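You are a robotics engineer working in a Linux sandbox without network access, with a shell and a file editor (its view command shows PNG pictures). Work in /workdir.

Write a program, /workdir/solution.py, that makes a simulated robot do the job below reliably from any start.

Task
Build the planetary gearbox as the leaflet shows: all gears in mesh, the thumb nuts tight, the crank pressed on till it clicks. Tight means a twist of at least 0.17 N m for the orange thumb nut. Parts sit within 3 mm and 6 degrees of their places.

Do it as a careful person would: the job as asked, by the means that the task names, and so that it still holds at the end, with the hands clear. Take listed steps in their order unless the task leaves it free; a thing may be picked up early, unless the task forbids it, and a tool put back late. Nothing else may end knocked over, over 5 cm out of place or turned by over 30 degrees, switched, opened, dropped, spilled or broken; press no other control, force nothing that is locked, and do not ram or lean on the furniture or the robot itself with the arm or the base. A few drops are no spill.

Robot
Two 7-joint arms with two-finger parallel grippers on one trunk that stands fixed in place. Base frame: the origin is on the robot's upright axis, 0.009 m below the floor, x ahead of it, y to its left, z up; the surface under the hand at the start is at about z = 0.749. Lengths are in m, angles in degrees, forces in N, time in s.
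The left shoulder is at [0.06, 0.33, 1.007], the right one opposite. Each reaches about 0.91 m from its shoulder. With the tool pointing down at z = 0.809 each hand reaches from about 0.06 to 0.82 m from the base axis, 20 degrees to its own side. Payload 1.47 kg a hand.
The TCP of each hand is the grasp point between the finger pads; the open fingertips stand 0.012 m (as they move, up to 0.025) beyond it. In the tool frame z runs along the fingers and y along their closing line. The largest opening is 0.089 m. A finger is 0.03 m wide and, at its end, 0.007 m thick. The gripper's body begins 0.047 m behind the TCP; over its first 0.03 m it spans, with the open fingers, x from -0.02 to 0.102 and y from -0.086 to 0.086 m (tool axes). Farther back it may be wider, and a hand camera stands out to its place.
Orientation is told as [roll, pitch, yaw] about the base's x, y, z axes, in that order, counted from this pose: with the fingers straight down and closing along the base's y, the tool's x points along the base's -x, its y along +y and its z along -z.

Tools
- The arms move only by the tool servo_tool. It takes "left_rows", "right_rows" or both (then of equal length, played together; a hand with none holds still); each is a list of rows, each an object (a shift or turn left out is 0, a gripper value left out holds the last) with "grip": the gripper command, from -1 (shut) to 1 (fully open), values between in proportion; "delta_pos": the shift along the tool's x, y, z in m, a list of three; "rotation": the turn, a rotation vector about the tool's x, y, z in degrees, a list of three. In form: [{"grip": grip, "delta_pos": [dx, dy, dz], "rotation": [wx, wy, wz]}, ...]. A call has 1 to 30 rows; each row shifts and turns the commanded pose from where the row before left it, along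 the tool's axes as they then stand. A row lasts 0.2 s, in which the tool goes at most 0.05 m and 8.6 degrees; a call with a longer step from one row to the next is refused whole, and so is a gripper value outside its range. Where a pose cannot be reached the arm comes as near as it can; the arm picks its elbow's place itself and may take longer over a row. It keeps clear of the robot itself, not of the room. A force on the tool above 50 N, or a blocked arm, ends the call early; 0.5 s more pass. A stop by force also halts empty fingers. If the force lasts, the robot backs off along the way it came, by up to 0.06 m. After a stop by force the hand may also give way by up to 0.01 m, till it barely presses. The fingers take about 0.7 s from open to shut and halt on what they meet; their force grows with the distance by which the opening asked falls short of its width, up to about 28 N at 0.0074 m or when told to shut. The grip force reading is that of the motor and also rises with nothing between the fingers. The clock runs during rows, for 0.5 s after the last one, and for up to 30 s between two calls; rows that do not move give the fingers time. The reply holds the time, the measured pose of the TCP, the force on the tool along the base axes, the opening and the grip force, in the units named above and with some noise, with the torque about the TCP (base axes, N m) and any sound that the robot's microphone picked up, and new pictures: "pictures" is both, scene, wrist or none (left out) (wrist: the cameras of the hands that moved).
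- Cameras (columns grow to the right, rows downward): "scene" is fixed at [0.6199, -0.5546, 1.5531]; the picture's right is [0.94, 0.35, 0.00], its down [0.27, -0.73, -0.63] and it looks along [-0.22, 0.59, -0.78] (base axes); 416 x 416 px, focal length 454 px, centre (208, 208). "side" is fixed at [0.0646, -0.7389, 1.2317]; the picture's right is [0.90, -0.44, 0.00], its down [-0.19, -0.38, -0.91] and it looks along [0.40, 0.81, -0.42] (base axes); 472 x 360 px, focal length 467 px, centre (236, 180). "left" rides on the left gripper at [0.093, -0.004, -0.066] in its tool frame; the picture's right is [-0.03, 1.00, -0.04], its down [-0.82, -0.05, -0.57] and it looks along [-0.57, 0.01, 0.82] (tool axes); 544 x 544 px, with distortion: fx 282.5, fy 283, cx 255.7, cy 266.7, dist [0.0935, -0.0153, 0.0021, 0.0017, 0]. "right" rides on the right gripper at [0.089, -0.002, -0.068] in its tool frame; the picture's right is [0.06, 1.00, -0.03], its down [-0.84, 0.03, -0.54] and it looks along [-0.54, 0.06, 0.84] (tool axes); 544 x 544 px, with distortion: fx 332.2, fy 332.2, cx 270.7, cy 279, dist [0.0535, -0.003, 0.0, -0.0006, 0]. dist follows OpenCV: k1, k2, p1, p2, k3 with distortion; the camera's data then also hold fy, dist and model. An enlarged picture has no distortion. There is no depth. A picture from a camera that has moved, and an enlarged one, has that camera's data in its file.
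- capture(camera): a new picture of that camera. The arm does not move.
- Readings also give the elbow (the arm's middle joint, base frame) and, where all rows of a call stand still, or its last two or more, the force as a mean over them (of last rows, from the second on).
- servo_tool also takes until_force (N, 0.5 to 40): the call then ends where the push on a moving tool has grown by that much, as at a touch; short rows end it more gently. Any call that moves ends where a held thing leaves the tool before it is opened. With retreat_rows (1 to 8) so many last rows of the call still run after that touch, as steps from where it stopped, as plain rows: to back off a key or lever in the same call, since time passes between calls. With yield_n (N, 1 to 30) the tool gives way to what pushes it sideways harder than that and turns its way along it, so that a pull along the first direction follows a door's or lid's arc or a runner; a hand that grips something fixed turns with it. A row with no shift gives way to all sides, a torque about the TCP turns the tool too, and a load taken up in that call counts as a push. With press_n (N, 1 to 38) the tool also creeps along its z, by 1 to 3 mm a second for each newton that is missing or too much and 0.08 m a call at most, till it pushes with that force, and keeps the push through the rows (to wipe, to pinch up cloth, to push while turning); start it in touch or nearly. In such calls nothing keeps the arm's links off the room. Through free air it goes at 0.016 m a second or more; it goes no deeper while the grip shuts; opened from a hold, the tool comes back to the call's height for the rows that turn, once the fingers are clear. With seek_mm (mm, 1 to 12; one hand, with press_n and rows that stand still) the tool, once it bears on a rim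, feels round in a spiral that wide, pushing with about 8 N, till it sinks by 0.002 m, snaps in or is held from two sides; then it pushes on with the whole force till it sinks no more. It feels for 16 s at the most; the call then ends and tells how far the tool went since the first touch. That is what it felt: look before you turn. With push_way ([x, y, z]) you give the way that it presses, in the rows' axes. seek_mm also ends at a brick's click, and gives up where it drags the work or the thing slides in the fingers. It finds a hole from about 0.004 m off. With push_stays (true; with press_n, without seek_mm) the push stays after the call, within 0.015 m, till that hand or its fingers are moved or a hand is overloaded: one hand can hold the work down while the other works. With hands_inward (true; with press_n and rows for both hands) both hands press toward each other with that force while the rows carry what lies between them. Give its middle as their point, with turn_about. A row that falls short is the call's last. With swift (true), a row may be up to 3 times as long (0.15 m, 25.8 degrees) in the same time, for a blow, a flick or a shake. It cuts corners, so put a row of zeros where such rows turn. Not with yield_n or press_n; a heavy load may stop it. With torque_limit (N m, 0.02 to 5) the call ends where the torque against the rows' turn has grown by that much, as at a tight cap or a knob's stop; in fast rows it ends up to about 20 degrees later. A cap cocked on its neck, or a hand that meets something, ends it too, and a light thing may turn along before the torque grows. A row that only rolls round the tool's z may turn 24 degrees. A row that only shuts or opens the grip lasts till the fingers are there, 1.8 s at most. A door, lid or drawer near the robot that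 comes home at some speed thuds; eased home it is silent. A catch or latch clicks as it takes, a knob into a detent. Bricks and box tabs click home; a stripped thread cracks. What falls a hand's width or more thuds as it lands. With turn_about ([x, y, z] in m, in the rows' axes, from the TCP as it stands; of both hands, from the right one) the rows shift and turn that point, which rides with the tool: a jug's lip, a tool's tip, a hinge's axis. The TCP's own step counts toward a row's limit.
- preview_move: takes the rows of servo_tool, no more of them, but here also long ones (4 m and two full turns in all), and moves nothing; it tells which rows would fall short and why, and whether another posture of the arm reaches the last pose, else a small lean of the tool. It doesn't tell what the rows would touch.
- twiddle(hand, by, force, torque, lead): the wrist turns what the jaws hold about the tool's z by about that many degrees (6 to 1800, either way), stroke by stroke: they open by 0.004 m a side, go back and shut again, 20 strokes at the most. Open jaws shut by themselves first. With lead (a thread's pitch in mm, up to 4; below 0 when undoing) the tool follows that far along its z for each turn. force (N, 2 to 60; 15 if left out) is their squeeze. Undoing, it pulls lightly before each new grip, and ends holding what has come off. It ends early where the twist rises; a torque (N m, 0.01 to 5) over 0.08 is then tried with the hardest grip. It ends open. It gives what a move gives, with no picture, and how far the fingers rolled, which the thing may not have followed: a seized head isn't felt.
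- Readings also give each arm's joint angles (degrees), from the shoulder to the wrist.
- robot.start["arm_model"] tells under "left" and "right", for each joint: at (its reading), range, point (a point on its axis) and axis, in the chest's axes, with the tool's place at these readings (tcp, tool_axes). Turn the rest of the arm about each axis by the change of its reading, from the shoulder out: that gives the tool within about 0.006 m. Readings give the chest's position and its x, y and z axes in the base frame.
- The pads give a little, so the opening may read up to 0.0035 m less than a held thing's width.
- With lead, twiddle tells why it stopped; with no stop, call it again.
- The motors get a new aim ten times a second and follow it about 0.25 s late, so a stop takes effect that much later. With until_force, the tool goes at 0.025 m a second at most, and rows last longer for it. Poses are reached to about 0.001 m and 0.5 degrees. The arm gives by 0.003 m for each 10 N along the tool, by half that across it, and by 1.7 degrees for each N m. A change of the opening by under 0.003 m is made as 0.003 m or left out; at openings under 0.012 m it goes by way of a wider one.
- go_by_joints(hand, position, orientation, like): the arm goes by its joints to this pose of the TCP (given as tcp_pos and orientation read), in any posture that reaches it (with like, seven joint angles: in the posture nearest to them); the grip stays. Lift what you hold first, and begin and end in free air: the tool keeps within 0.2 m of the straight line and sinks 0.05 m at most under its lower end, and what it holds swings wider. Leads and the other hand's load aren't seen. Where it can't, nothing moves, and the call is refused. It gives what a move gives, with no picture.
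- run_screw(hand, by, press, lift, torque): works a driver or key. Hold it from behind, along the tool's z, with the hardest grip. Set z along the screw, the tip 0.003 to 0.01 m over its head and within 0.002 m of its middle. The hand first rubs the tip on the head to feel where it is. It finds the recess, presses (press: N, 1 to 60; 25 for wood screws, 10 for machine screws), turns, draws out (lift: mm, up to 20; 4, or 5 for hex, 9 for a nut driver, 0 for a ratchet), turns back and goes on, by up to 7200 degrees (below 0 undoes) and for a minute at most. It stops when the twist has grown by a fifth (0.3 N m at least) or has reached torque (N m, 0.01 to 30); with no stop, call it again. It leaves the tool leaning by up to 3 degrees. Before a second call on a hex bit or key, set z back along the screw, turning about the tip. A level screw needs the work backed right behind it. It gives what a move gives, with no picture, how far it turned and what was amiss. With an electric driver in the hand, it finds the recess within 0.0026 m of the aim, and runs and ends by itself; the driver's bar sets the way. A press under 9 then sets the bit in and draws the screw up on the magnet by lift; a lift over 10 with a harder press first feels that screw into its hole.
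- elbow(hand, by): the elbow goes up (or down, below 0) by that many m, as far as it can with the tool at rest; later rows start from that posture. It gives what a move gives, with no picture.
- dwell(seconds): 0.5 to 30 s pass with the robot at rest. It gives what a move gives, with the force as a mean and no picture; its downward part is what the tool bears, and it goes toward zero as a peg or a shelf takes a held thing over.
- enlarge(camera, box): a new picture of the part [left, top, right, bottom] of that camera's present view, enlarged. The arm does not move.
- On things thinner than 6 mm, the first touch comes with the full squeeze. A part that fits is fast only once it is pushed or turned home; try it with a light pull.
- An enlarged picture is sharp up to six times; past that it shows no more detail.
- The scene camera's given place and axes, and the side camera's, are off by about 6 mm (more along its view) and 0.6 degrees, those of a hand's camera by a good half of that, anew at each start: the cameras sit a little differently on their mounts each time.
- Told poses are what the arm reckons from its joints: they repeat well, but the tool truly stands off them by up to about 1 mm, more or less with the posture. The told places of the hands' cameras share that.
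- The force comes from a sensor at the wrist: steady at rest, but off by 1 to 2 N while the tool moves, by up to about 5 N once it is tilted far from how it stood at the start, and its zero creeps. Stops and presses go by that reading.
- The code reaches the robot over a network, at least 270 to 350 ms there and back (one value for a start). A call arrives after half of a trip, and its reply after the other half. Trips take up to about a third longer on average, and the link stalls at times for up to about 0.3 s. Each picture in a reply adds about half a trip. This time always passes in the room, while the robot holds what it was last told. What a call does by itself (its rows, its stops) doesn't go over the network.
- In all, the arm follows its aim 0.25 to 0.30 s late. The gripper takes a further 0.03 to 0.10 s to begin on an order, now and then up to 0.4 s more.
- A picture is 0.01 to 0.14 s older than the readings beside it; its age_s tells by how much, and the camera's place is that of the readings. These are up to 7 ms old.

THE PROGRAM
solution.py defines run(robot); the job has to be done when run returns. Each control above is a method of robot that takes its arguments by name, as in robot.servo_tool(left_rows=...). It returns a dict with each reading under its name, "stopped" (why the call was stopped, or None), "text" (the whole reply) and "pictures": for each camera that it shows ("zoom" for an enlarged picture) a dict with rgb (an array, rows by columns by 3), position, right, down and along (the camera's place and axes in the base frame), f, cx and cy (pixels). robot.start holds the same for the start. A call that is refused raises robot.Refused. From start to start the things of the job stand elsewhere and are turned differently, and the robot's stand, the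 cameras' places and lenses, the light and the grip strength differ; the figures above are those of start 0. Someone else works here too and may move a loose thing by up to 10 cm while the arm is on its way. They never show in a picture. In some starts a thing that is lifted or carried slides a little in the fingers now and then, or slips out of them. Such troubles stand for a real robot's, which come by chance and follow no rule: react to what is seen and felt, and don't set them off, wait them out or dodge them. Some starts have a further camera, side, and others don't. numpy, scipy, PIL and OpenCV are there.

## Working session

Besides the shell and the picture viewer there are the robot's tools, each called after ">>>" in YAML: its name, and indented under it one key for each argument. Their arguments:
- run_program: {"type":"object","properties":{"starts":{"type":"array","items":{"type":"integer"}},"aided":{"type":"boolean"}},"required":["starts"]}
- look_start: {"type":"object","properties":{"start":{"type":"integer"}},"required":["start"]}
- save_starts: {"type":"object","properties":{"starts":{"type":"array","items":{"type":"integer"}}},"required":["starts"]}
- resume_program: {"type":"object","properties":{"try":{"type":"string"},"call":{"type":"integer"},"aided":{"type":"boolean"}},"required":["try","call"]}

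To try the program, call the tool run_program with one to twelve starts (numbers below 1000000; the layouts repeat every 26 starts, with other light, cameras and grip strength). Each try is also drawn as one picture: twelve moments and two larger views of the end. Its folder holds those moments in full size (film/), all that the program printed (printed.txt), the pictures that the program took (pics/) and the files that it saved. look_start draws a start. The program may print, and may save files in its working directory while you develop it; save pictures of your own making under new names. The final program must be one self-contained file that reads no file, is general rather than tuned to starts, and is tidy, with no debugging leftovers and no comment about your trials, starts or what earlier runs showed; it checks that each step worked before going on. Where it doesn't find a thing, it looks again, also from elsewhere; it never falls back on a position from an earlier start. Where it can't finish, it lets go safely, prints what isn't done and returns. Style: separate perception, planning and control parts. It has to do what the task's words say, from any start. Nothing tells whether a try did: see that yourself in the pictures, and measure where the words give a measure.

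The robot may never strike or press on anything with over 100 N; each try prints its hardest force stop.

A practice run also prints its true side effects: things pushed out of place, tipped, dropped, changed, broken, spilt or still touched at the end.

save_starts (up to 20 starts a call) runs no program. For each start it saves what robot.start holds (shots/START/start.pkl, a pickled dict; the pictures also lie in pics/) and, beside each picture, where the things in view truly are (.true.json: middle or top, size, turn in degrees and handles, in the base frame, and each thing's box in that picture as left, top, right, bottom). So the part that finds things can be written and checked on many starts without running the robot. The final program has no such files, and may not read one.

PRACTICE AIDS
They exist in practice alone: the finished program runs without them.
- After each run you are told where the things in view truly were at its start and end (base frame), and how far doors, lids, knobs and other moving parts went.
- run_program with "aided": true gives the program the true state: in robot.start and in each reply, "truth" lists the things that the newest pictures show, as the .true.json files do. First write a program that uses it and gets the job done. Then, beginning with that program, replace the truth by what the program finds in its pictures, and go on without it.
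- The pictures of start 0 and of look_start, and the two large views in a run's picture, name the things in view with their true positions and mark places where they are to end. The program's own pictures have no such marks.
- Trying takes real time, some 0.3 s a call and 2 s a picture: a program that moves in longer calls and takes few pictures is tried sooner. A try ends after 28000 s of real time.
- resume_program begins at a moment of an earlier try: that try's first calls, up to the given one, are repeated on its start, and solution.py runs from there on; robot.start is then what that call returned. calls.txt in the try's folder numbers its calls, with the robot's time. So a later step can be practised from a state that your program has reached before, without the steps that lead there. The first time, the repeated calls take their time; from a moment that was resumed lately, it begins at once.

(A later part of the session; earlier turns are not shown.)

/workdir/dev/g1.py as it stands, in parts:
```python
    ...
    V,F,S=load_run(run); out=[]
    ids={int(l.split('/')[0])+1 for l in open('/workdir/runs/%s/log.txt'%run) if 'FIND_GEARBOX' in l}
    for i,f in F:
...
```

>>> run_program:
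  starts: [3,4,6,8,9,10,11,12,13,14,15,17]

```text
start 3: the program ran to its end; ended at 1242 s after 703 calls; force stops 0; side effects: none; picture: runs/034_start3/film.png
truly, at the start (base frame, m): gearbox base middle [0.475, -0.028, 0.784], turned 79.0 degrees; red bearing middle [0.33, -0.247, 0.75], turned 168.0 degrees; red bearing middle [0.305, 0.147, 0.75], turned 165.0 degrees; red bearing middle [0.291, 0.022, 0.75], turned -43.0 degrees; red bearing middle [0.321, 0.259, 0.75], turned -131.0 degrees; red bearing middle [0.397, -0.34, 0.75], turned 166.0 degrees; planet carrier middle [0.597, 0.12, 0.756], turned 68.0 degrees; ring gear middle [0.442, 0.184, 0.758], turned 0.0 degrees; planet gear middle [0.733, 0.246, 0.759], turned -75.0 degrees; planet gear middle [0.486, 0.345, 0.759], turned -136.0 degrees; planet gear middle [0.614, -0.25, 0.759], turned 58.0 degrees; sun gear middle [0.553, -0.229, 0.774], turned -82.0 degrees; three-armed bridge middle [0.429, -0.2, 0.751], turned -97.0 degrees; white spacer middle [0.24, -0.261, 0.755], turned -96.0 degrees; white spacer middle [0.646, 0.264, 0.755], turned 16.0 degrees; white spacer middle [0.437, -0.32, 0.755], turned -4.0 degrees
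truly, at the end (base frame, m): gearbox base middle [0.474, -0.027, 0.784], turned 79.0 degrees; red bearing middle [0.439, -0.022, 0.774], turned 167.0 degrees; red bearing middle [0.474, -0.027, 0.764], turned 160.0 degrees; red bearing middle [0.496, 0.001, 0.774], turned -49.0 degrees; red bearing middle [0.487, -0.061, 0.774], turned -128.0 degrees; red bearing middle [0.474, -0.028, 0.81], turned 167.0 degrees; planet carrier middle [0.48, -0.02, 0.77], turned 52.0 degrees; ring gear middle [0.479, -0.021, 0.772], turned -41.0 degrees; planet gear middle [0.439, -0.022, 0.784], turned -74.0 degrees; planet gear middle [0.496, 0.001, 0.784], turned -134.0 degrees; planet gear middle [0.487, -0.061, 0.784], turned 45.0 degrees; sun gear middle [0.474, -0.028, 0.798], turned -78.0 degrees; three-armed bridge middle [0.486, -0.014, 0.807], turned -41.0 degrees; white spacer middle [0.405, -0.014, 0.793], turned -92.0 degrees; white spacer middle [0.497, -0.094, 0.793], turned 23.0 degrees; white spacer middle [0.52, 0.026, 0.793], turned 4.0 degrees
The gearbox is built.

start 4: the program ran to its end; ended at 1717 s after 957 calls; force stops 0; side effects: none; picture: runs/034_start4/film.png
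truly, at the start (base frame, m): gearbox base middle [0.423, -0.065, 0.781], turned -101.0 degrees; red bearing middle [0.571, 0.125, 0.747], turned -105.0 degrees; red bearing middle [0.474, -0.225, 0.747], turned -174.0 degrees; red bearing middle [0.31, -0.119, 0.747], turned -66.0 degrees; red bearing middle [0.577, -0.186, 0.747], turned -87.0 degrees; red bearing middle [0.526, -0.239, 0.747], turned -134.0 degrees; planet carrier middle [0.48, 0.109, 0.752], turned -55.0 degrees; ring gear middle [0.323, 0.129, 0.755], turned -101.0 degrees; planet gear middle [0.528, -0.378, 0.756], turned 102.0 degrees; planet gear middle [0.46, 0.223, 0.756], turned -79.0 degrees; planet gear middle [0.66, 0.232, 0.756], turned -42.0 degrees; sun gear middle [0.284, -0.024, 0.771], turned 24.0 degrees; three-armed bridge middle [0.441, -0.324, 0.748], turned -69.0 degrees; white spacer middle [0.348, 0.262, 0.752], turned 25.0 degrees; white spacer middle [0.693, -0.357, 0.752], turned 125.0 degrees; white spacer middle [0.249, -0.165, 0.752], turned 134.0 degrees
truly, at the end (base frame, m): gearbox base middle [0.434, -0.075, 0.781], turned -114.0 degrees; red bearing middle [0.434, -0.074, 0.761], turned -112.0 degrees; red bearing middle [0.466, -0.09, 0.773], turned 166.0 degrees; red bearing middle [0.432, -0.038, 0.771], turned -21.0 degrees; red bearing middle [0.434, -0.074, 0.807], turned -102.0 degrees; red bearing middle [0.404, -0.094, 0.77], turned -121.0 degrees; planet carrier middle [0.442, -0.078, 0.767], turned -27.0 degrees; ring gear middle [0.442, -0.078, 0.769], turned -114.0 degrees; planet gear middle [0.404, -0.094, 0.781], turned 101.0 degrees; planet gear middle [0.466, -0.09, 0.783], turned -81.0 degrees; planet gear middle [0.432, -0.038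, 0.781], turned -109.0 degrees; sun gear middle [0.434, -0.075, 0.795], turned 13.0 degrees; three-armed bridge middle [0.45, -0.082, 0.804], turned -114.0 degrees; white spacer middle [0.376, -0.115, 0.79], turned 20.0 degrees; white spacer middle [0.499, -0.104, 0.79], turned 122.0 degrees; white spacer middle [0.427, -0.004, 0.79], turned 122.0 degrees
The gearbox is built.

start 6: the program ran to its end; ended at 1491 s after 874 calls; force stops 0; side effects: none; picture: runs/034_start6/film.png
truly, at the start (base frame, m): gearbox base middle [0.659, 0.026, 0.781], turned -81.0 degrees; red bearing middle [0.451, 0.044, 0.747], turned 105.0 degrees; red bearing middle [0.505, -0.129, 0.747], turned 154.0 degrees; red bearing middle [0.492, 0.103, 0.747], turned 175.0 degrees; red bearing middle [0.664, -0.443, 0.747], turned -62.0 degrees; red bearing middle [0.563, 0.119, 0.747], turned -140.0 degrees; planet carrier middle [0.624, 0.25, 0.753], turned 140.0 degrees; ring gear middle [0.515, 0.223, 0.756], turned -76.0 degrees; planet gear middle [0.417, 0.306, 0.756], turned -5.0 degrees; planet gear middle [0.583, 0.338, 0.756], turned -88.0 degrees; planet gear middle [0.781, 0.325, 0.756], turned 151.0 degrees; sun gear middle [0.707, -0.363, 0.772], turned -98.0 degrees; three-armed bridge middle [0.675, -0.194, 0.748], turned -81.0 degrees; white spacer middle [0.48, -0.281, 0.753], turned 13.0 degrees; white spacer middle [0.768, -0.139, 0.753], turned 170.0 degrees; white spacer middle [0.469, -0.202, 0.753], turned -11.0 degrees
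truly, at the end (base frame, m): gearbox base middle [0.621, 0.025, 0.781], turned -66.0 degrees; red bearing middle [0.654, 0.041, 0.771], turned 103.0 degrees; red bearing middle [0.621, 0.025, 0.761], turned 147.0 degrees; red bearing middle [0.591, 0.044, 0.771], turned -159.0 degrees; red bearing middle [0.62, -0.011, 0.771], turned -76.0 degrees; red bearing middle [0.563, 0.119, 0.747], turned -140.0 degrees; planet carrier middle [0.614, 0.03, 0.768], turned 147.0 degrees; ring gear middle [0.629, 0.029, 0.77], turned -66.0 degrees; planet gear middle [0.591, 0.045, 0.782], turned -12.0 degrees; planet gear middle [0.653, 0.041, 0.782], turned -101.0 degrees; planet gear middle [0.619, -0.011, 0.782], turned 137.0 degrees; sun gear middle [0.621, 0.025, 0.796], turned -99.0 degrees; three-armed bridge middle [0.675, -0.194, 0.748], turned -81.0 degrees; white spacer middle [0.563, 0.066, 0.791], turned 0.0 degrees; white spacer middle [0.7, -0.369, 0.753], turned 79.0 degrees; white spacer middle [0.686, 0.055, 0.791], turned -22.0 degrees
Stopped, because no spacer can be got at. Not built in: 1 x bearing, 1 x spacer, 1 x bridge, 3 x thumb nut, 1 x crank.

start 8: the program ran to its end; ended at 1098 s after 651 calls; force stops 0; side effects: none; picture: runs/034_start8/film.png
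truly, at the start (base frame, m): gearbox base middle [0.599, -0.064, 0.786], turned 87.0 degrees; red bearing middle [0.346, 0.178, 0.752], turned 96.0 degrees; red bearing middle [0.352, 0.137, 0.752], turned -65.0 degrees; red bearing middle [0.33, -0.326, 0.752], turned -53.0 degrees; red bearing middle [0.597, 0.115, 0.752], turned -21.0 degrees; red bearing middle [0.384, -0.433, 0.752], turned 12.0 degrees; planet carrier middle [0.353, 0.01, 0.757], turned 43.0 degrees; ring gear middle [0.462, 0.204, 0.76], turned -110.0 degrees; planet gear middle [0.622, 0.202, 0.761], turned -15.0 degrees; planet gear middle [0.641, -0.44, 0.761], turned -101.0 degrees; planet gear middle [0.475, -0.378, 0.761], turned 21.0 degrees; sun gear middle [0.624, -0.254, 0.776], turned 10.0 degrees; three-armed bridge middle [0.469, -0.256, 0.753], turned -95.0 degrees; white spacer middle [0.436, -0.021, 0.757], turned 146.0 degrees; white spacer middle [0.602, 0.245, 0.757], turned 11.0 degrees; white spacer middle [0.509, 0.273, 0.757], turned -77.0 degrees
truly, at the end (base frame, m): gearbox base middle [0.599, -0.065, 0.786], turned 87.0 degrees; red bearing middle [0.613, -0.098, 0.775], turned 103.0 degrees; red bearing middle [0.598, -0.065, 0.811], turned -57.0 degrees; red bearing middle [0.562, -0.062, 0.775], turned -53.0 degrees; red bearing middle [0.598, -0.065, 0.766], turned -23.0 degrees; red bearing middle [0.619, -0.036, 0.775], turned 4.0 degrees; planet carrier middle [0.603, -0.058, 0.772], turned 55.0 degrees; ring gear middle [0.602, -0.073, 0.774], turned -153.0 degrees; planet gear middle [0.619, -0.036, 0.786], turned -31.0 degrees; planet gear middle [0.563, -0.062, 0.786], turned -92.0 degrees; planet gear middle [0.613, -0.097, 0.786], turned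 27.0 degrees; sun gear middle [0.598, -0.065, 0.8], turned 7.0 degrees; three-armed bridge middle [0.606, -0.081, 0.808], turned -153.0 degrees; white spacer middle [0.638, -0.005, 0.795], turned 147.0 degrees; white spacer middle [0.631, -0.128, 0.795], turned -174.0 degrees; white spacer middle [0.527, -0.06, 0.795], turned -113.0 degrees
Stopped, because the bearing is not home. Not built in: 1 x bearing, 3 x thumb nut, 1 x crank.

start 9: the program ran to its end; ended at 1323 s after 720 calls; force stops 0; side effects: none; picture: runs/034_start9/film.png
truly, at the start (base frame, m): gearbox base middle [0.561, -0.022, 0.777], turned -74.0 degrees; red bearing middle [0.636, 0.271, 0.743], turned 150.0 degrees; red bearing middle [0.444, -0.004, 0.743], turned -37.0 degrees; red bearing middle [0.448, -0.189, 0.743], turned -70.0 degrees; red bearing middle [0.751, -0.171, 0.743], turned -121.0 degrees; red bearing middle [0.683, -0.024, 0.743], turned -4.0 degrees; planet carrier middle [0.537, 0.216, 0.749], turned 179.0 degrees; ring gear middle [0.388, 0.2, 0.752], turned 76.0 degrees; planet gear middle [0.666, 0.321, 0.752], turned 162.0 degrees; planet gear middle [0.434, -0.375, 0.752], turned 141.0 degrees; planet gear middle [0.73, 0.047, 0.752], turned 19.0 degrees; sun gear middle [0.85, -0.221, 0.768], turned 156.0 degrees; three-armed bridge middle [0.582, -0.25, 0.744], turned -86.0 degrees; white spacer middle [0.544, -0.355, 0.749], turned 88.0 degrees; white spacer middle [0.597, -0.394, 0.749], turned -22.0 degrees; white spacer middle [0.739, -0.251, 0.749], turned 147.0 degrees
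truly, at the end (base frame, m): gearbox base middle [0.555, -0.01, 0.777], turned -87.0 degrees; red bearing middle [0.537, 0.021, 0.767], turned -172.0 degrees; red bearing middle [0.592, -0.009, 0.767], turned -28.0 degrees; red bearing middle [0.555, -0.01, 0.757], turned -79.0 degrees; red bearing middle [0.555, -0.01, 0.803], turned -137.0 degrees; red bearing middle [0.538, -0.041, 0.767], turned 69.0 degrees; planet carrier middle [0.551, -0.002, 0.764], turned 121.0 degrees; ring gear middle [0.551, -0.003, 0.766], turned 32.0 degrees; planet gear middle [0.592, -0.009, 0.778], turned 155.0 degrees; planet gear middle [0.537, 0.021, 0.778], turned 127.0 degrees; planet gear middle [0.538, -0.041, 0.777], turned 7.0 degrees; sun gear middle [0.555, -0.01, 0.792], turned 100.0 degrees; three-armed bridge middle [0.573, -0.009, 0.8], turned -88.0 degrees; white spacer middle [0.517, 0.051, 0.787], turned 92.0 degrees; white spacer middle [0.626, -0.006, 0.787], turned -27.0 degrees; white spacer middle [0.523, -0.073, 0.787], turned 84.0 degrees
The gearbox is built.

start 10: the program ran to its end; ended at 830 s after 486 calls; force stops 0; side effects: none; picture: runs/034_start10/film.png
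truly, at the start (base frame, m): gearbox base middle [0.675, 0.139, 0.771], turned -61.0 degrees; red bearing middle [0.735, 0.308, 0.737], turned -86.0 degrees; red bearing middle [0.456, 0.202, 0.737], turned -167.0 degrees; red bearing middle [0.421, 0.106, 0.737], turned -93.0 degrees; red bearing middle [0.608, -0.197, 0.737], turned 151.0 degrees; red bearing middle [0.821, 0.025, 0.737], turned 61.0 degrees; planet carrier middle [0.651, 0.341, 0.743], turned -39.0 degrees; ring gear middle [0.447, 0.382, 0.745], turned -87.0 degrees; planet gear middle [0.518, 0.185, 0.746], turned -52.0 degrees; planet gear middle [0.569, 0.452, 0.746], turned -116.0 degrees; planet gear middle [0.778, 0.421, 0.746], turned 117.0 degrees; sun gear middle [0.557, 0.057, 0.761], turned -87.0 degrees; three-armed bridge middle [0.696, -0.069, 0.738], turned -80.0 degrees; white spacer middle [0.497, 0.001, 0.742], turned -104.0 degrees; white spacer middle [0.859, -0.177, 0.742], turned -16.0 degrees; white spacer middle [0.769, -0.183, 0.742], turned 88.0 degrees
truly, at the end (base frame, m): gearbox base middle [0.648, 0.149, 0.771], turned -61.0 degrees; red bearing middle [0.617, 0.167, 0.761], turned 6.0 degrees; red bearing middle [0.648, 0.149, 0.751], turned -169.0 degrees; red bearing middle [0.68, 0.167, 0.761], turned -96.0 degrees; red bearing middle [0.608, -0.197, 0.737], turned 151.0 degrees; red bearing middle [0.648, 0.113, 0.761], turned 62.0 degrees; planet carrier middle [0.648, 0.14, 0.758], turned -90.0 degrees; ring gear middle [0.655, 0.153, 0.759], turned -61.0 degrees; planet gear middle [0.648, 0.113, 0.771], turned -31.0 degrees; planet gear middle [0.679, 0.167, 0.772], turned -119.0 degrees; planet gear middle [0.617, 0.167, 0.771], turned 119.0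 degrees; sun gear middle [0.648, 0.149, 0.785], turned -105.0 degrees; three-armed bridge middle [0.696, -0.069, 0.738], turned -81.0 degrees; white spacer middle [0.71, 0.183, 0.78], turned -104.0 degrees; white spacer middle [0.587, 0.186, 0.78], turned -17.0 degrees; white spacer middle [0.713, -0.086, 0.741], turned 77.0 degrees
Stopped, because no spacer can be got at. Not built in: 1 x bearing, 1 x spacer, 1 x bridge, 3 x thumb nut, 1 x crank.

start 11: the program ran to its end; ended at 632 s after 393 calls; force stops 0; side effects: none; picture: runs/034_start11/film.png
truly, at the start (base frame, m): gearbox base middle [0.514, -0.178, 0.784], turned -93.0 degrees; red bearing middle [0.335, -0.089, 0.75], turned 17.0 degrees; red bearing middle [0.643, -0.069, 0.75], turned 51.0 degrees; red bearing middle [0.307, -0.391, 0.75], turned 85.0 degrees; red bearing middle [0.605, -0.417, 0.75], turned 21.0 degrees; red bearing middle [0.651, -0.212, 0.75], turned -129.0 degrees; planet carrier middle [0.589, -0.036, 0.756], turned -22.0 degrees; ring gear middle [0.429, 0.027, 0.759], turned 52.0 degrees; planet gear middle [0.479, 0.15, 0.759], turned 173.0 degrees; planet gear middle [0.287, -0.525, 0.759], turned 141.0 degrees; planet gear middle [0.31, -0.599, 0.759], turned 43.0 degrees; sun gear middle [0.31, -0.243, 0.775], turned 45.0 degrees; three-armed bridge middle [0.42, -0.473, 0.751], turned -117.0 degrees; white spacer middle [0.66, 0.12, 0.756], turned 39.0 degrees; white spacer middle [0.628, -0.523, 0.756], turned 83.0 degrees; white spacer middle [0.791, -0.111, 0.756], turned 88.0 degrees
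truly, at the end (base frame, m): gearbox base middle [0.513, -0.177, 0.784], turned -92.0 degrees; red bearing middle [0.549, -0.176, 0.774], turned 36.0 degrees; red bearing middle [0.495, -0.146, 0.774], turned 50.0 degrees; red bearing middle [0.307, -0.391, 0.75], turned 85.0 degrees; red bearing middle [0.513, -0.177, 0.764], turned 23.0 degrees; red bearing middle [0.495, -0.208, 0.774], turned 167.0 degrees; planet carrier middle [0.522, -0.177, 0.771], turned 1.0 degrees; ring gear middle [0.509, -0.169, 0.773], turned 28.0 degrees; planet gear middle [0.495, -0.208, 0.785], turned 172.0 degrees; planet gear middle [0.495, -0.146, 0.785], turned 140.0 degrees; planet gear middle [0.549, -0.176, 0.785], turned 52.0 degrees; sun gear middle [0.512, -0.177, 0.799], turned 53.0 degrees; three-armed bridge middle [0.42, -0.473, 0.751], turned -117.0 degrees; white spacer middle [0.48, -0.114, 0.794], turned 37.0 degrees; white spacer middle [0.628, -0.523, 0.756], turned 83.0 degrees; white spacer middle [0.791, -0.111, 0.756], turned 88.0 degrees
Stopped, because no spacer can be got at. Not built in: 1 x bearing, 2 x spacer, 1 x bridge, 3 x thumb nut, 1 x crank.

start 12: the program ran to its end; ended at 1710 s after 1065 calls; force stops 0; side effects: none; picture: runs/034_start12/film.png
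truly, at the start (base frame, m): gearbox base middle [0.613, -0.004, 0.785], turned -110.0 degrees; red bearing middle [0.481, 0.268, 0.751], turned 114.0 degrees; red bearing middle [0.494, 0.0, 0.751], turned 51.0 degrees; red bearing middle [0.428, 0.009, 0.751], turned -39.0 degrees; red bearing middle [0.357, -0.265, 0.751], turned -54.0 degrees; red bearing middle [0.758, -0.161, 0.751], turned -19.0 degrees; planet carrier middle [0.704, 0.131, 0.757], turned 116.0 degrees; ring gear middle [0.59, 0.213, 0.76], turned 153.0 degrees; planet gear middle [0.724, 0.261, 0.76], turned -132.0 degrees; planet gear middle [0.736, -0.071, 0.76], turned 9.0 degrees; planet gear middle [0.858, 0.176, 0.76], turned -96.0 degrees; sun gear middle [0.714, -0.133, 0.776], turned -101.0 degrees; three-armed bridge middle [0.517, -0.255, 0.752], turned -130.0 degrees; white spacer middle [0.471, 0.115, 0.757], turned 1.0 degrees; white spacer middle [0.596, -0.145, 0.757], turned -76.0 degrees; white spacer middle [0.419, -0.224, 0.757], turned -24.0 degrees
truly, at the end (base frame, m): gearbox base middle [0.606, -0.01, 0.785], turned -130.0 degrees; red bearing middle [0.606, -0.011, 0.765], turned 110.0 degrees; red bearing middle [0.572, -0.023, 0.775], turned 73.0 degrees; red bearing middle [0.612, 0.025, 0.775], turned -37.0 degrees; red bearing middle [0.633, -0.034, 0.778], turned -63.0 degrees; red bearing middle [0.758, -0.161, 0.751], turned -19.0 degrees; planet carrier middle [0.607, -0.002, 0.772], turned 80.0 degrees; ring gear middle [0.598, -0.013, 0.774], turned 110.0 degrees; planet gear middle [0.706, 0.233, 0.76], turned 130.0 degrees; planet gear middle [0.572, -0.023, 0.785], turned 21.0 degrees; planet gear middle [0.612, 0.024, 0.786], turned -97.0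 degrees; sun gear middle [0.714, -0.133, 0.776], turned -101.0 degrees; three-armed bridge middle [0.517, -0.255, 0.752], turned -130.0 degrees; white spacer middle [0.471, 0.115, 0.757], turned 1.0 degrees; white spacer middle [0.596, -0.145, 0.757], turned -76.0 degrees; white spacer middle [0.419, -0.224, 0.757], turned -24.0 degrees
Stopped, because the planet gear does not go in. Not built in: 1 x bearing, 1 x planet gear, 1 x sun gear, 3 x spacer, 1 x bridge, 3 x thumb nut, 1 x crank.

start 13: the program ran to its end; ended at 1327 s after 743 calls; force stops 0; side effects: none; picture: runs/034_start13/film.png
truly, at the start (base frame, m): gearbox base middle [0.565, 0.031, 0.775], turned -91.0 degrees; red bearing middle [0.515, 0.222, 0.741], turned 85.0 degrees; red bearing middle [0.465, 0.237, 0.741], turned -19.0 degrees; red bearing middle [0.424, 0.21, 0.741], turned -42.0 degrees; red bearing middle [0.442, 0.049, 0.741], turned -41.0 degrees; red bearing middle [0.427, 0.147, 0.741], turned 97.0 degrees; planet carrier middle [0.696, 0.297, 0.747], turned -5.0 degrees; ring gear middle [0.442, 0.371, 0.749], turned -90.0 degrees; planet gear middle [0.617, 0.334, 0.75], turned -174.0 degrees; planet gear middle [0.89, -0.19, 0.75], turned 93.0 degrees; planet gear middle [0.651, 0.215, 0.75], turned -169.0 degrees; sun gear middle [0.709, -0.304, 0.765], turned -77.0 degrees; three-armed bridge middle [0.638, -0.123, 0.742], turned -73.0 degrees; white spacer middle [0.505, -0.172, 0.746], turned -117.0 degrees; white spacer middle [0.673, 0.046, 0.746], turned -17.0 degrees; white spacer middle [0.717, 0.437, 0.746], turned -120.0 degrees
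truly, at the end (base frame, m): gearbox base middle [0.562, 0.029, 0.775], turned -94.0 degrees; red bearing middle [0.548, 0.062, 0.765], turned 55.0 degrees; red bearing middle [0.597, 0.025, 0.765], turned -31.0 degrees; red bearing middle [0.561, 0.029, 0.801], turned -52.0 degrees; red bearing middle [0.562, 0.029, 0.755], turned -41.0 degrees; red bearing middle [0.54, -0.001, 0.765], turned 95.0 degrees; planet carrier middle [0.571, 0.028, 0.761], turned -6.0 degrees; ring gear middle [0.57, 0.028, 0.763], turned -94.0 degrees; planet gear middle [0.54, 0.0, 0.775], turned -179.0 degrees; planet gear middle [0.548, 0.061, 0.775], turned 92.0 degrees; planet gear middle [0.597, 0.025, 0.775], turned 180.0 degrees; sun gear middle [0.561, 0.029, 0.789], turned -90.0 degrees; three-armed bridge middle [0.579, 0.027, 0.798], turned -94.0 degrees; white spacer middle [0.522, -0.03, 0.784], turned -109.0 degrees; white spacer middle [0.53, 0.092, 0.784], turned -86.0 degrees; white spacer middle [0.632, 0.024, 0.784], turned -146.0 degrees
The gearbox is built.

start 14: the program ran to its end; ended at 1249 s after 697 calls; force stops 0; side effects: none; picture: runs/034_start14/film.png
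truly, at the start (base frame, m): gearbox base middle [0.545, -0.031, 0.783], turned -102.0 degrees; red bearing middle [0.439, -0.193, 0.749], turned -83.0 degrees; red bearing middle [0.431, 0.088, 0.749], turned -7.0 degrees; red bearing middle [0.483, 0.137, 0.749], turned -106.0 degrees; red bearing middle [0.343, 0.071, 0.749], turned -103.0 degrees; red bearing middle [0.353, -0.192, 0.749], turned -139.0 degrees; planet carrier middle [0.602, 0.184, 0.755], turned -169.0 degrees; ring gear middle [0.416, 0.242, 0.758], turned -64.0 degrees; planet gear middle [0.596, 0.334, 0.758], turned 29.0 degrees; planet gear middle [0.297, 0.151, 0.758], turned -168.0 degrees; planet gear middle [0.709, -0.205, 0.758], turned 169.0 degrees; sun gear middle [0.577, -0.401, 0.774], turned -2.0 degrees; three-armed bridge middle [0.55, -0.233, 0.751], turned -91.0 degrees; white spacer middle [0.392, -0.125, 0.755], turned 139.0 degrees; white spacer middle [0.53, 0.29, 0.755], turned 80.0 degrees; white spacer middle [0.376, -0.031, 0.755], turned 53.0 degrees
truly, at the end (base frame, m): gearbox base middle [0.544, -0.032, 0.783], turned -104.0 degrees; red bearing middle [0.544, -0.032, 0.763], turned -82.0 degrees; red bearing middle [0.534, 0.003, 0.773], turned -7.0 degrees; red bearing middle [0.543, -0.032, 0.809], turned -98.0 degrees; red bearing middle [0.519, -0.057, 0.773], turned -101.0 degrees; red bearing middle [0.579, -0.04, 0.773], turned -133.0 degrees; planet carrier middle [0.538, -0.038, 0.77], turned -133.0 degrees; ring gear middle [0.553, -0.034, 0.772], turned -104.0 degrees; planet gear middle [0.534, 0.003, 0.784], turned 15.0 degrees; planet gear middle [0.519, -0.057, 0.784], turned -162.0 degrees; planet gear middle [0.579, -0.04, 0.784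], turned 164.0 degrees; sun gear middle [0.544, -0.032, 0.798], turned -30.0 degrees; three-armed bridge middle [0.561, -0.036, 0.806], turned -105.0 degrees; white spacer middle [0.613, -0.049, 0.793], turned 141.0 degrees; white spacer middle [0.494, -0.082, 0.793], turned 82.0 degrees; white spacer middle [0.525, 0.037, 0.793], turned 51.0 degrees
The gearbox is built.

start 15: the program ran to its end; ended at 1460 s after 852 calls; force stops 0; side effects: none; picture: runs/034_start15/film.png
truly, at the start (base frame, m): gearbox base middle [0.495, -0.021, 0.778], turned -109.0 degrees; red bearing middle [0.324, -0.248, 0.744], turned 16.0 degrees; red bearing middle [0.383, 0.17, 0.744], turned 86.0 degrees; red bearing middle [0.335, 0.194, 0.744], turned -5.0 degrees; red bearing middle [0.626, -0.199, 0.744], turned 84.0 degrees; red bearing middle [0.339, -0.353, 0.744], turned -146.0 degrees; planet carrier middle [0.629, 0.132, 0.749], turned 63.0 degrees; ring gear middle [0.437, 0.275, 0.752], turned -121.0 degrees; planet gear middle [0.667, 0.263, 0.753], turned -65.0 degrees; planet gear middle [0.669, -0.002, 0.753], turned -21.0 degrees; planet gear middle [0.54, 0.271, 0.753], turned 2.0 degrees; sun gear middle [0.635, -0.34, 0.768], turned 82.0 degrees; three-armed bridge middle [0.508, -0.282, 0.745], turned -77.0 degrees; white spacer middle [0.323, 0.03, 0.749], turned -3.0 degrees; white spacer middle [0.6, -0.249, 0.749], turned 9.0 degrees; white spacer middle [0.324, -0.173, 0.749], turned 25.0 degrees
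truly, at the end (base frame, m): gearbox base middle [0.491, -0.024, 0.778], turned -112.0 degrees; red bearing middle [0.489, 0.012, 0.767], turned 91.0 degrees; red bearing middle [0.491, -0.023, 0.757], turned 75.0 degrees; red bearing middle [0.461, -0.043, 0.768], turned -17.0 degrees; red bearing middle [0.523, -0.04, 0.767], turned 90.0 degrees; red bearing middle [0.491, -0.024, 0.804], turned -148.0 degrees; planet carrier middle [0.491, -0.014, 0.764], turned 93.0 degrees; ring gear middle [0.499, -0.027, 0.766], turned -112.0 degrees; planet gear middle [0.462, -0.044, 0.778], turned -73.0 degrees; planet gear middle [0.523, -0.039, 0.778], turned -12.0 degrees; planet gear middle [0.489, 0.012, 0.778], turned -13.0 degrees; sun gear middle [0.491, -0.024, 0.792], turned 64.0 degrees; three-armed bridge middle [0.507, -0.03, 0.8], turned -112.0 degrees; white spacer middle [0.435, -0.067, 0.787], turned -6.0 degrees; white spacer middle [0.481, 0.047, 0.787], turned -2.0 degrees; white spacer middle [0.557, -0.051, 0.787], turned 19.0 degrees
Stopped, because an arm stopped on its way up. Not built in: 1 x crank.
The hand may not be clear, because an arm stopped on its way up.

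start 17: the program ran to its end; ended at 838 s after 526 calls; force stops 0; side effects: none; picture: runs/034_start17/film.png
truly, at the start (base frame, m): gearbox base middle [0.471, 0.074, 0.774], turned -87.0 degrees; red bearing middle [0.471, 0.212, 0.74], turned 104.0 degrees; red bearing middle [0.604, 0.166, 0.74], turned 26.0 degrees; red bearing middle [0.301, -0.03, 0.74], turned 16.0 degrees; red bearing middle [0.412, -0.254, 0.74], turned 134.0 degrees; red bearing middle [0.309, 0.072, 0.74], turned -94.0 degrees; planet carrier middle [0.667, 0.394, 0.746], turned 32.0 degrees; ring gear middle [0.323, 0.393, 0.748], turned 89.0 degrees; planet gear middle [0.359, 0.285, 0.749], turned -49.0 degrees; planet gear middle [0.585, 0.343, 0.749], turned 1.0 degrees; planet gear middle [0.578, 0.238, 0.749], turned -12.0 degrees; sun gear middle [0.702, -0.237, 0.764], turned 1.0 degrees; three-armed bridge middle [0.471, -0.122, 0.741], turned -75.0 degrees; white spacer middle [0.363, -0.183, 0.745], turned -58.0 degrees; white spacer middle [0.319, 0.149, 0.745], turned 132.0 degrees; white spacer middle [0.277, -0.239, 0.745], turned -88.0 degrees
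truly, at the end (base frame, m): gearbox base middle [0.47, 0.074, 0.774], turned -87.0 degrees; red bearing middle [0.47, 0.074, 0.754], turned 112.0 degrees; red bearing middle [0.449, 0.103, 0.764], turned 107.0 degrees; red bearing middle [0.506, 0.079, 0.764], turned 31.0 degrees; red bearing middle [0.489, 0.047, 0.754], turned 64.0 degrees; red bearing middle [0.456, 0.041, 0.764], turned -98.0 degrees; planet carrier middle [0.479, 0.075, 0.76], turned 7.0 degrees; ring gear middle [0.466, 0.081, 0.762], turned 33.0 degrees; planet gear middle [0.449, 0.103, 0.774], turned -65.0 degrees; planet gear middle [0.506, 0.079, 0.774], turned -8.0 degrees; planet gear middle [0.457, 0.041, 0.774], turned -4.0 degrees; sun gear middle [0.47, 0.074, 0.788], turned 4.0 degrees; three-armed bridge middle [0.488, 0.075, 0.797], turned -87.0 degrees; white spacer middle [0.542, 0.078, 0.783], turned -65.0 degrees; white spacer middle [0.438, 0.01, 0.783], turned 126.0 degrees; white spacer middle [0.431, 0.134, 0.783], turned -131.0 degrees
Stopped, because no bearing can be got at. Not built in: 1 x bearing, 3 x thumb nut, 1 x crank.
```

```bash
cd /workdir; dev/D 034 420; grep -c UNWIND runs/034*/log.txt | tr '\n' ' ' | sed 's#runs/034_start##g; s#/log.txt##g'; echo; dev/T 034 | cut -c1-150
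```

```text
start3 seated 19 703/1242 wall 2412 relays 2 | 220[4]:bearing is not between fingers as planned; 264[5]:ring gear sits badly in fingers
start4 seated 19 957/1717 wall 2938 relays 4 | 236[3]:bearing is not home; 253[3]:bearing is not home; 267[3]:bearing is not home; 282[3]:bearing is not home; 297[3]:bearing is not home; 314[3]:bearing is not home; 360[4]:bearing is not home; 412[6]:planet gear is not home; 443[6]:planet gear is not home; 510[6]:planet gear does not go in; 534[6]:planet gear is not home
start6 seated 12 874/1490 wall 1478 relays 47 | 310[7]:planet gear has left fingers; 473[12]:no spacer can be got at; 523[12]:no spacer can be got at; 573[12]:no spacer can be got at; 623[12]:no spacer can be got at; 673[12]:no spacer can be got at; 723[12]:no spacer can be got at; 773[12]:no spacer can be got at; 823[12]:no spacer can be got at; 873[12]:no spacer can be got at
start8 seated 14 651/1097 wall 1447 relays 3 | 391[11]:spacer has left fingers; 405[11]:spacer has left fingers; 448[12]:spacer is not where it was; 562[14]:bearing is not home; 573[14]:bearing is not home; 584[14]:bearing is not home; 595[14]:bearing is not home; 606[14]:bearing is not home; 617[14]:bearing is not home; 628[14]:bearing is not home; 639[14]:bearing is not home; 650[14]:bearing is not home
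start9 seated 19 720/1322 wall 2333 relays 4 | 138[0]:bearing is not home
start10 seated 12 486/830 wall 926 relays 5 | 288[5]:ring gear is not between fingers as planned; 300[5]:ring gear sits badly in fingers; 311[5]:ring gear has left fingers; 450[11]:spacer has left fingers; 485[12]:no spacer can be got at; 485[12]:no spacer can be got at; 485[12]:no spacer can be got at; 485[12]:no spacer can be got at; 485[12]:no spacer can be got at; 485[12]:no spacer can be got at; 485[12]:no spacer can be got at; 485[12]:no spacer can be got 
start11 seated 11 393/632 wall 745 relays 0 | 392[11]:no spacer can be got at; 392[11]:no spacer can be got at; 392[11]:no spacer can be got at; 392[11]:no spacer can be got at; 392[11]:no spacer can be got at; 392[11]:no spacer can be got at; 392[11]:no spacer can be got at; 392[11]:no spacer can be got at; 392[11]:no spacer can be got at
start12 seated 8 1065/1710 wall 3836 relays 5 | 167[1]:planet carrier is not between fingers as planned; 287[4]:gearbox is not where it was; 314[4]:gearbox is not where it was; 341[4]:gearbox is not where it was; 386[5]:ring gear has left fingers; 426[6]:planet gear is not where it was; 560[8]:planet gear does not go in; 621[8]:planet gear does not go in; 685[8]:planet gear does not go in; 748[8]:planet gear does not go in; 811[8]:planet gear does not go in; 874[8
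start13 seated 19 743/1327 wall 2540 relays 5 | 
start14 seated 19 697/1249 wall 2393 relays 1 | 188[2]:bearing is not home
start15 seated 18 852/1460 wall 3159 relays 2 | 705[18]:an arm stopped on its way up; 723[18]:an arm stopped on its way up; 741[18]:an arm stopped on its way up; 759[18]:an arm stopped on its way up; 777[18]:an arm stopped on its way up; 795[18]:an arm stopped on its way up; 813[18]:an arm stopped on its way up; 831[18]:an arm stopped on its way up; 849[18]:an arm stopped on its way up; 852[18]:an arm stopped on its way up
start17 seated 14 526/838 wall 1172 relays 0 | 509[14]:bearing has left fingers; 525[14]:no bearing can be got at; 525[14]:no bearing can be got at; 525[14]:no bearing can be got at; 525[14]:no bearing can be got at; 525[14]:no bearing can be got at; 525[14]:no bearing can be got at; 525[14]:no bearing can be got at; 525[14]:no bearing can be got at
10:0 11:2 12:2 13:2 14:3 15:12 17:2 3:2 4:2 6:0 8:2 9:4 
start3 534 strokes 8 stops 1 5 10 13 15 15 22 20 25 24 -1
start3 582 strokes 16 stops 2 -1 1 17 10 21 14 26 22 26 -1
start3 636 strokes 24 stops 3 -1 11 5 15 12 20 26 22 30 0
start4 790 strokes 8 stops 1 -3 12 9 11 11 23 19 25 23 -2
start4 839 strokes 16 stops 2 1 15 12 14 13 24 19 25 26 15 18 31 25 27 2
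start4 902 strokes 24 stops 3 8 11 9 16 15 18 23 21 23 31 29 2
start9 541 strokes 8 stops 1 -2 8 10 12 16 21 18 25 15 11 21 29 21 16 28 -1
start9 595 strokes 16 stops 2 2 12 8 16 17 15 22 27 24 28 -1
start9 647 strokes 24 stops 3 -3 9 16 14 15 23 16 22 25 20 36 0
start13 549 strokes 8 stops 1 -1 9 10 14 17 23 15 24 27 29 31 -1
start13 610 strokes 16 stops 2 4 13 4 11 20 14 19 27 32 0
start13 681 strokes 24 stops 3 -8 15 11 13 23 19 26 27 1
start14 531 strokes 8 stops 1 1 7 13 9 14 20 25 24 31 0
start14 581 strokes 16 stops 2 -1 14 16 17 11 14 21 26 27 28 0
start14 641 strokes 24 stops 3 -4 13 14 16 22 20 24 28 -1
start15 484 strokes 8 stops 1 -3 7 11 16 13 16 17 21 26 24 24 0
start15 567 strokes 16 stops 2 -1 8 13 14 14 17 22 24 22 30 -1
start15 640 strokes 24 stops 3 1 14 17 11 19 19 21 25 16 27 -2
```

```bash
cd /workdir && W=150 dev/L 034_4 206 253 | grep -v "FIND_LOAD\|FIND_GEARBOX\|LET_GO"; grep -h "CAL " runs/034_start{4,8,12}/log.txt
```

```text
206 l 21 [301. 499.2 377.] [0. -0.1 149.8] F [-0.4 -0.5 -0.8] g15.5
206 FIND_PART bearing(526.1 -239.9 0.0 y-0.4 t0.0) (526.1 -239.9 26.8 y14.6 t0.0)
207 r 11 [474.2 -254.4 103.6] [0.2 0.4 -165.5] F [-0.3 0.2 -0.3] g88.8
208 fit bearing (526.4 -238.1 0.0 y1.9 t0.0) d [0.2 1.7 -0.] dy-0.0 s0.99
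209 r 1 [475.1 -253.8 102.4] [0.2 0.3 -165.4] F [-0.1 0.4 -0.2] g36.0
210 r 3 [527.1 -237.3 47.5] [0.1 0. -165.4] F [-0.1 0. 0.] g36.0
211 r 5 uf4 [526.8 -237.7 27.1] [0.1 0.1 -165.4] F [-0.3 0.2 -0.2] g36.0
212 r 1 [526.7 -237.6 27.2] [0.1 0.1 -165.4] F [-0.2 0.3 0.1] g21.5
213 fit bearing (525.9 -237.5 -0.0 y-1.5 t0.2) d [-0.4 0.3 -0.] dy0.0 s0.99
213 INSERT seat:bearing[387.7 -76.2 24.6] 4.0179
214 r 8 [387.8 -75.6 122.1] [-0.2 0.3 -159.9] F [-0.3 0.3 -0.3] g21.5
215 fit bearing (387.4 -75.9 95.2 y3.8 t0.3) d [0.1 -0.4 0.2] dy-0.0 s0.99
216 fit gearbox base (423.7 -64.8 -0.3 y108.7 t0.0) d [0.5 0. -0.] dy-0.3 s0.74
216 fit planet carrier (424.0 -64.3 15.3 y81.5 t0.0) d [1.7 0.1 0.] dy2.8 s0.94
216 FIND_PIN seat:bearing[390.5 -77.5 24.6]
217 fit planet carrier (423.8 -64.4 15.3 y81.5 t0.0) d [-0.2 -0.1 0.] dy0.0 s0.99
218 r 13 uf5 [391.2 -77.2 65.3] [-0.2 0.3 -160.] F [-0.2 0.3 0.2] g21.5
219 r 14 uf2.2 [391. -77.6 58.1] [-0.2 0.3 -160.] F [-0.4 -0.1 -0.6] g21.5 @8: TOUCH
220 r 8 uf2.2 [391. -77.6 58.1] [-0.2 0.3 -160.] F [-0.5 0.1 -0.3] g21.5 @2: TOUCH
220 SUNK 6.5
221 r 1 [391. -77.6 58.1] [-0.2 0.3 -160.] F [-0.3 0.4 -0.1] g28.7
221 PRESS_HOME bearing(390.6 -77.5 31.1 y3.8 t0.3) seat:bearing[390.3 -77.6 24.6] (390.6 -77.5 57.9 y19.0 t0.0)
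222 r 2 [391.4 -77.1 67.7] [-0.2 0.3 -160.8] F [-0.4 0.2 -0.1] g28.7
223 r 2 [390.7 -77.4 67.5] [-0.2 0.3 -160.7] F [-0.2 0.1 0.1] g15.5
224 r 9 uf2.2 [390.7 -77.1 63.5] [-0.2 0.2 -160.7] F [-0.1 0.1 0.5] g15.5 @5: TOUCH
225 r 1 [391.2 -77.1 63.1] [-0.1 -0.1 -161.1] F [-2.3 -0.3 8.4] g15.5
226 r 1 [391.4 -76.7 62.2] [0.4 0.5 -161.2] F [-1. -0.2 12.4] g15.8
227 r 1 [390.4 -78.1 57.8] [-0.3 0.2 -160.9] F [-1.8 0.3 13.8] g18.5
228 r 1 [390.1 -77. 58.1] [0.3 0.1 -160.8] F [-2.9 -0.7 20.1] g15.2
229 r 3 [391.4 -77.4 69.9] [0. 0.2 -160.9] F [-0.4 0.1 0.] g15.5 @3: the held thing left the tool
230 r 1 [390.4 -78. 69.7] [0. 0.1 -161.] F [-0.1 0.1 -0.2] g15.5
230 INSPECT bearing(390.6 -77.5 25.7 y3.8 t0.3)
232 r 3 [337.6 -96.4 128.5] [0. 0.3 -161.] F [-0.1 0.1 -0.1] g15.5
233 fit [231, 233] bearing (392.2 -81.9 26.2 y21.0 t10.2) d [0.6 -1.5 0.5] dy-0.0 s0.18
234 r 9 [381.1 -132.8 128.3] [-0.1 0.1 -101.] F [-0.5 0.1 -0.1] g15.5
235 fit [233, 235] bearing (393.5 -83.7 29.1 y21.2 t12.3) d [-0.6 1.5 3.3] dy0.0 s0.99
236 fit gearbox base (424.0 -65.0 -0.3 y108.7 t0.0) d [0.3 -0.2 -0.] dy0.0 s0.82
236 fit planet carrier (424.1 -64.8 15.3 y92.7 t0.0) d [-0. -0.2 0.] dy11.2 s0.76
236 SETBACK the bearing is not home
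236 PLACE seat:bearing[393.8 -84.3 24.6]
237 r 1 [381. -132.9 128.4] [0. 0. -101.2] F [-0.3 0. 0.] g28.7
238 r 12 [393. -83.9 85.4] [-0.1 -0.2 -161.1] F [-0.3 0.4 0.] g28.7
238 PRESS_HOME bearing(393.5 -83.7 29.1 y4.1 t12.3) seat:bearing[393.8 -84.3 24.6] (393.5 -83.7 55.8 y19.0 t0.0)
239 r 3 [393.5 -83.7 64.8] [-0.1 -0.2 -161.] F [-0.2 0.4 0.] g28.7
240 r 2 [393.8 -83.7 65.2] [-0.1 -0.1 -161.] F [-0.1 0.2 0.1] g15.5
241 r 7 uf2.2 [393.2 -83.3 61.5] [-0.1 -0.1 -161.1] F [-0.4 0.2 -0.1] g15.5 @4: TOUCH
242 r 1 [393.5 -84.7 59.] [-0.1 0. -161.1] F [-0.3 0.2 3.2] g15.5
243 r 1 [393.4 -84.5 58.7] [0.1 0. -161.1] F [-1.3 -1.5 8.5] g15.8
244 r 1 [393.6 -84.4 58.1] [0.4 0.1 -160.7] F [-3.4 -3.4 14.4] g15.8
245 r 1 [394.4 -86.4 55.8] [0.3 0.3 -161.1] F [-4.2 -5.8 21.1] T-0.06 g23.8
246 r 3 [392.4 -83.6 61.7] [-0.2 0. -160.9] F [-0.2 0.3 -0.1] g15.2 @3: the held thing left the tool
247 r 1 [393.9 -84. 67.4] [-0.3 0. -161.] F [-0.2 0. -0.2] g15.2
247 INSPECT bearing(393.5 -83.7 24.6 y4.1 t12.3)
249 r 3 [341.2 -103.8 127.4] [-0.2 0.1 -161.] F [-0.2 0. -0.1] g15.2
250 fit [248, 250] bearing (395.3 -86.4 28.6 y14.6 t12.1) d [0.9 0.3 4.] dy0.0 s0.95
252 r 4 [454.6 -55.7 191.1] [-0.2 -0.1 -161.] F [-0.1 0.2 0.3] g15.2
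253 fit gearbox base (423.6 -65.3 -0.4 y108.6 t0.0) d [-0.3 -0.3 -0.1] dy-0.1 s0.82
253 fit planet carrier (422.5 -65.6 15.3 y98.7 t0.0) d [-1.3 -0.5 0.] dy6.1 s0.55
253 SETBACK the bearing is not home
253 PLACE seat:bearing[394.4 -88.1 24.6]
92/128 CAL 8 [-1.7  2.  -0.3] [-0.15, 0.59, -0.24] [474.54, -225.18, 742.82] scatter 0.80
109/162 CAL 8 [ 1.3 -1.4 -5.3] [-0.04, -0.27, 0.18] [310.0, -119.26, 742.5] scatter 0.82
87/124 CAL 8 [ 0.6  0.5 -2.4] [-0.23, 0.05, -0.67] [351.66, 136.9, 747.44] scatter 0.59
105/162 CAL 8 [2.1 0.8 0.1] [-0.27, -0.02, 0.02] [596.26, 114.22, 747.62] scatter 0.73
94/128 CAL 8 [ 1.3 -3.2  4.7] [-0.3, -0.34, -0.17] [428.8, 7.95, 746.34] scatter 2.04
112/164 CAL 8 [-2.   0.9  0.7] [-0.07, 0.06, 0.15] [427.82, 8.52, 747.7] scatter 0.66
```

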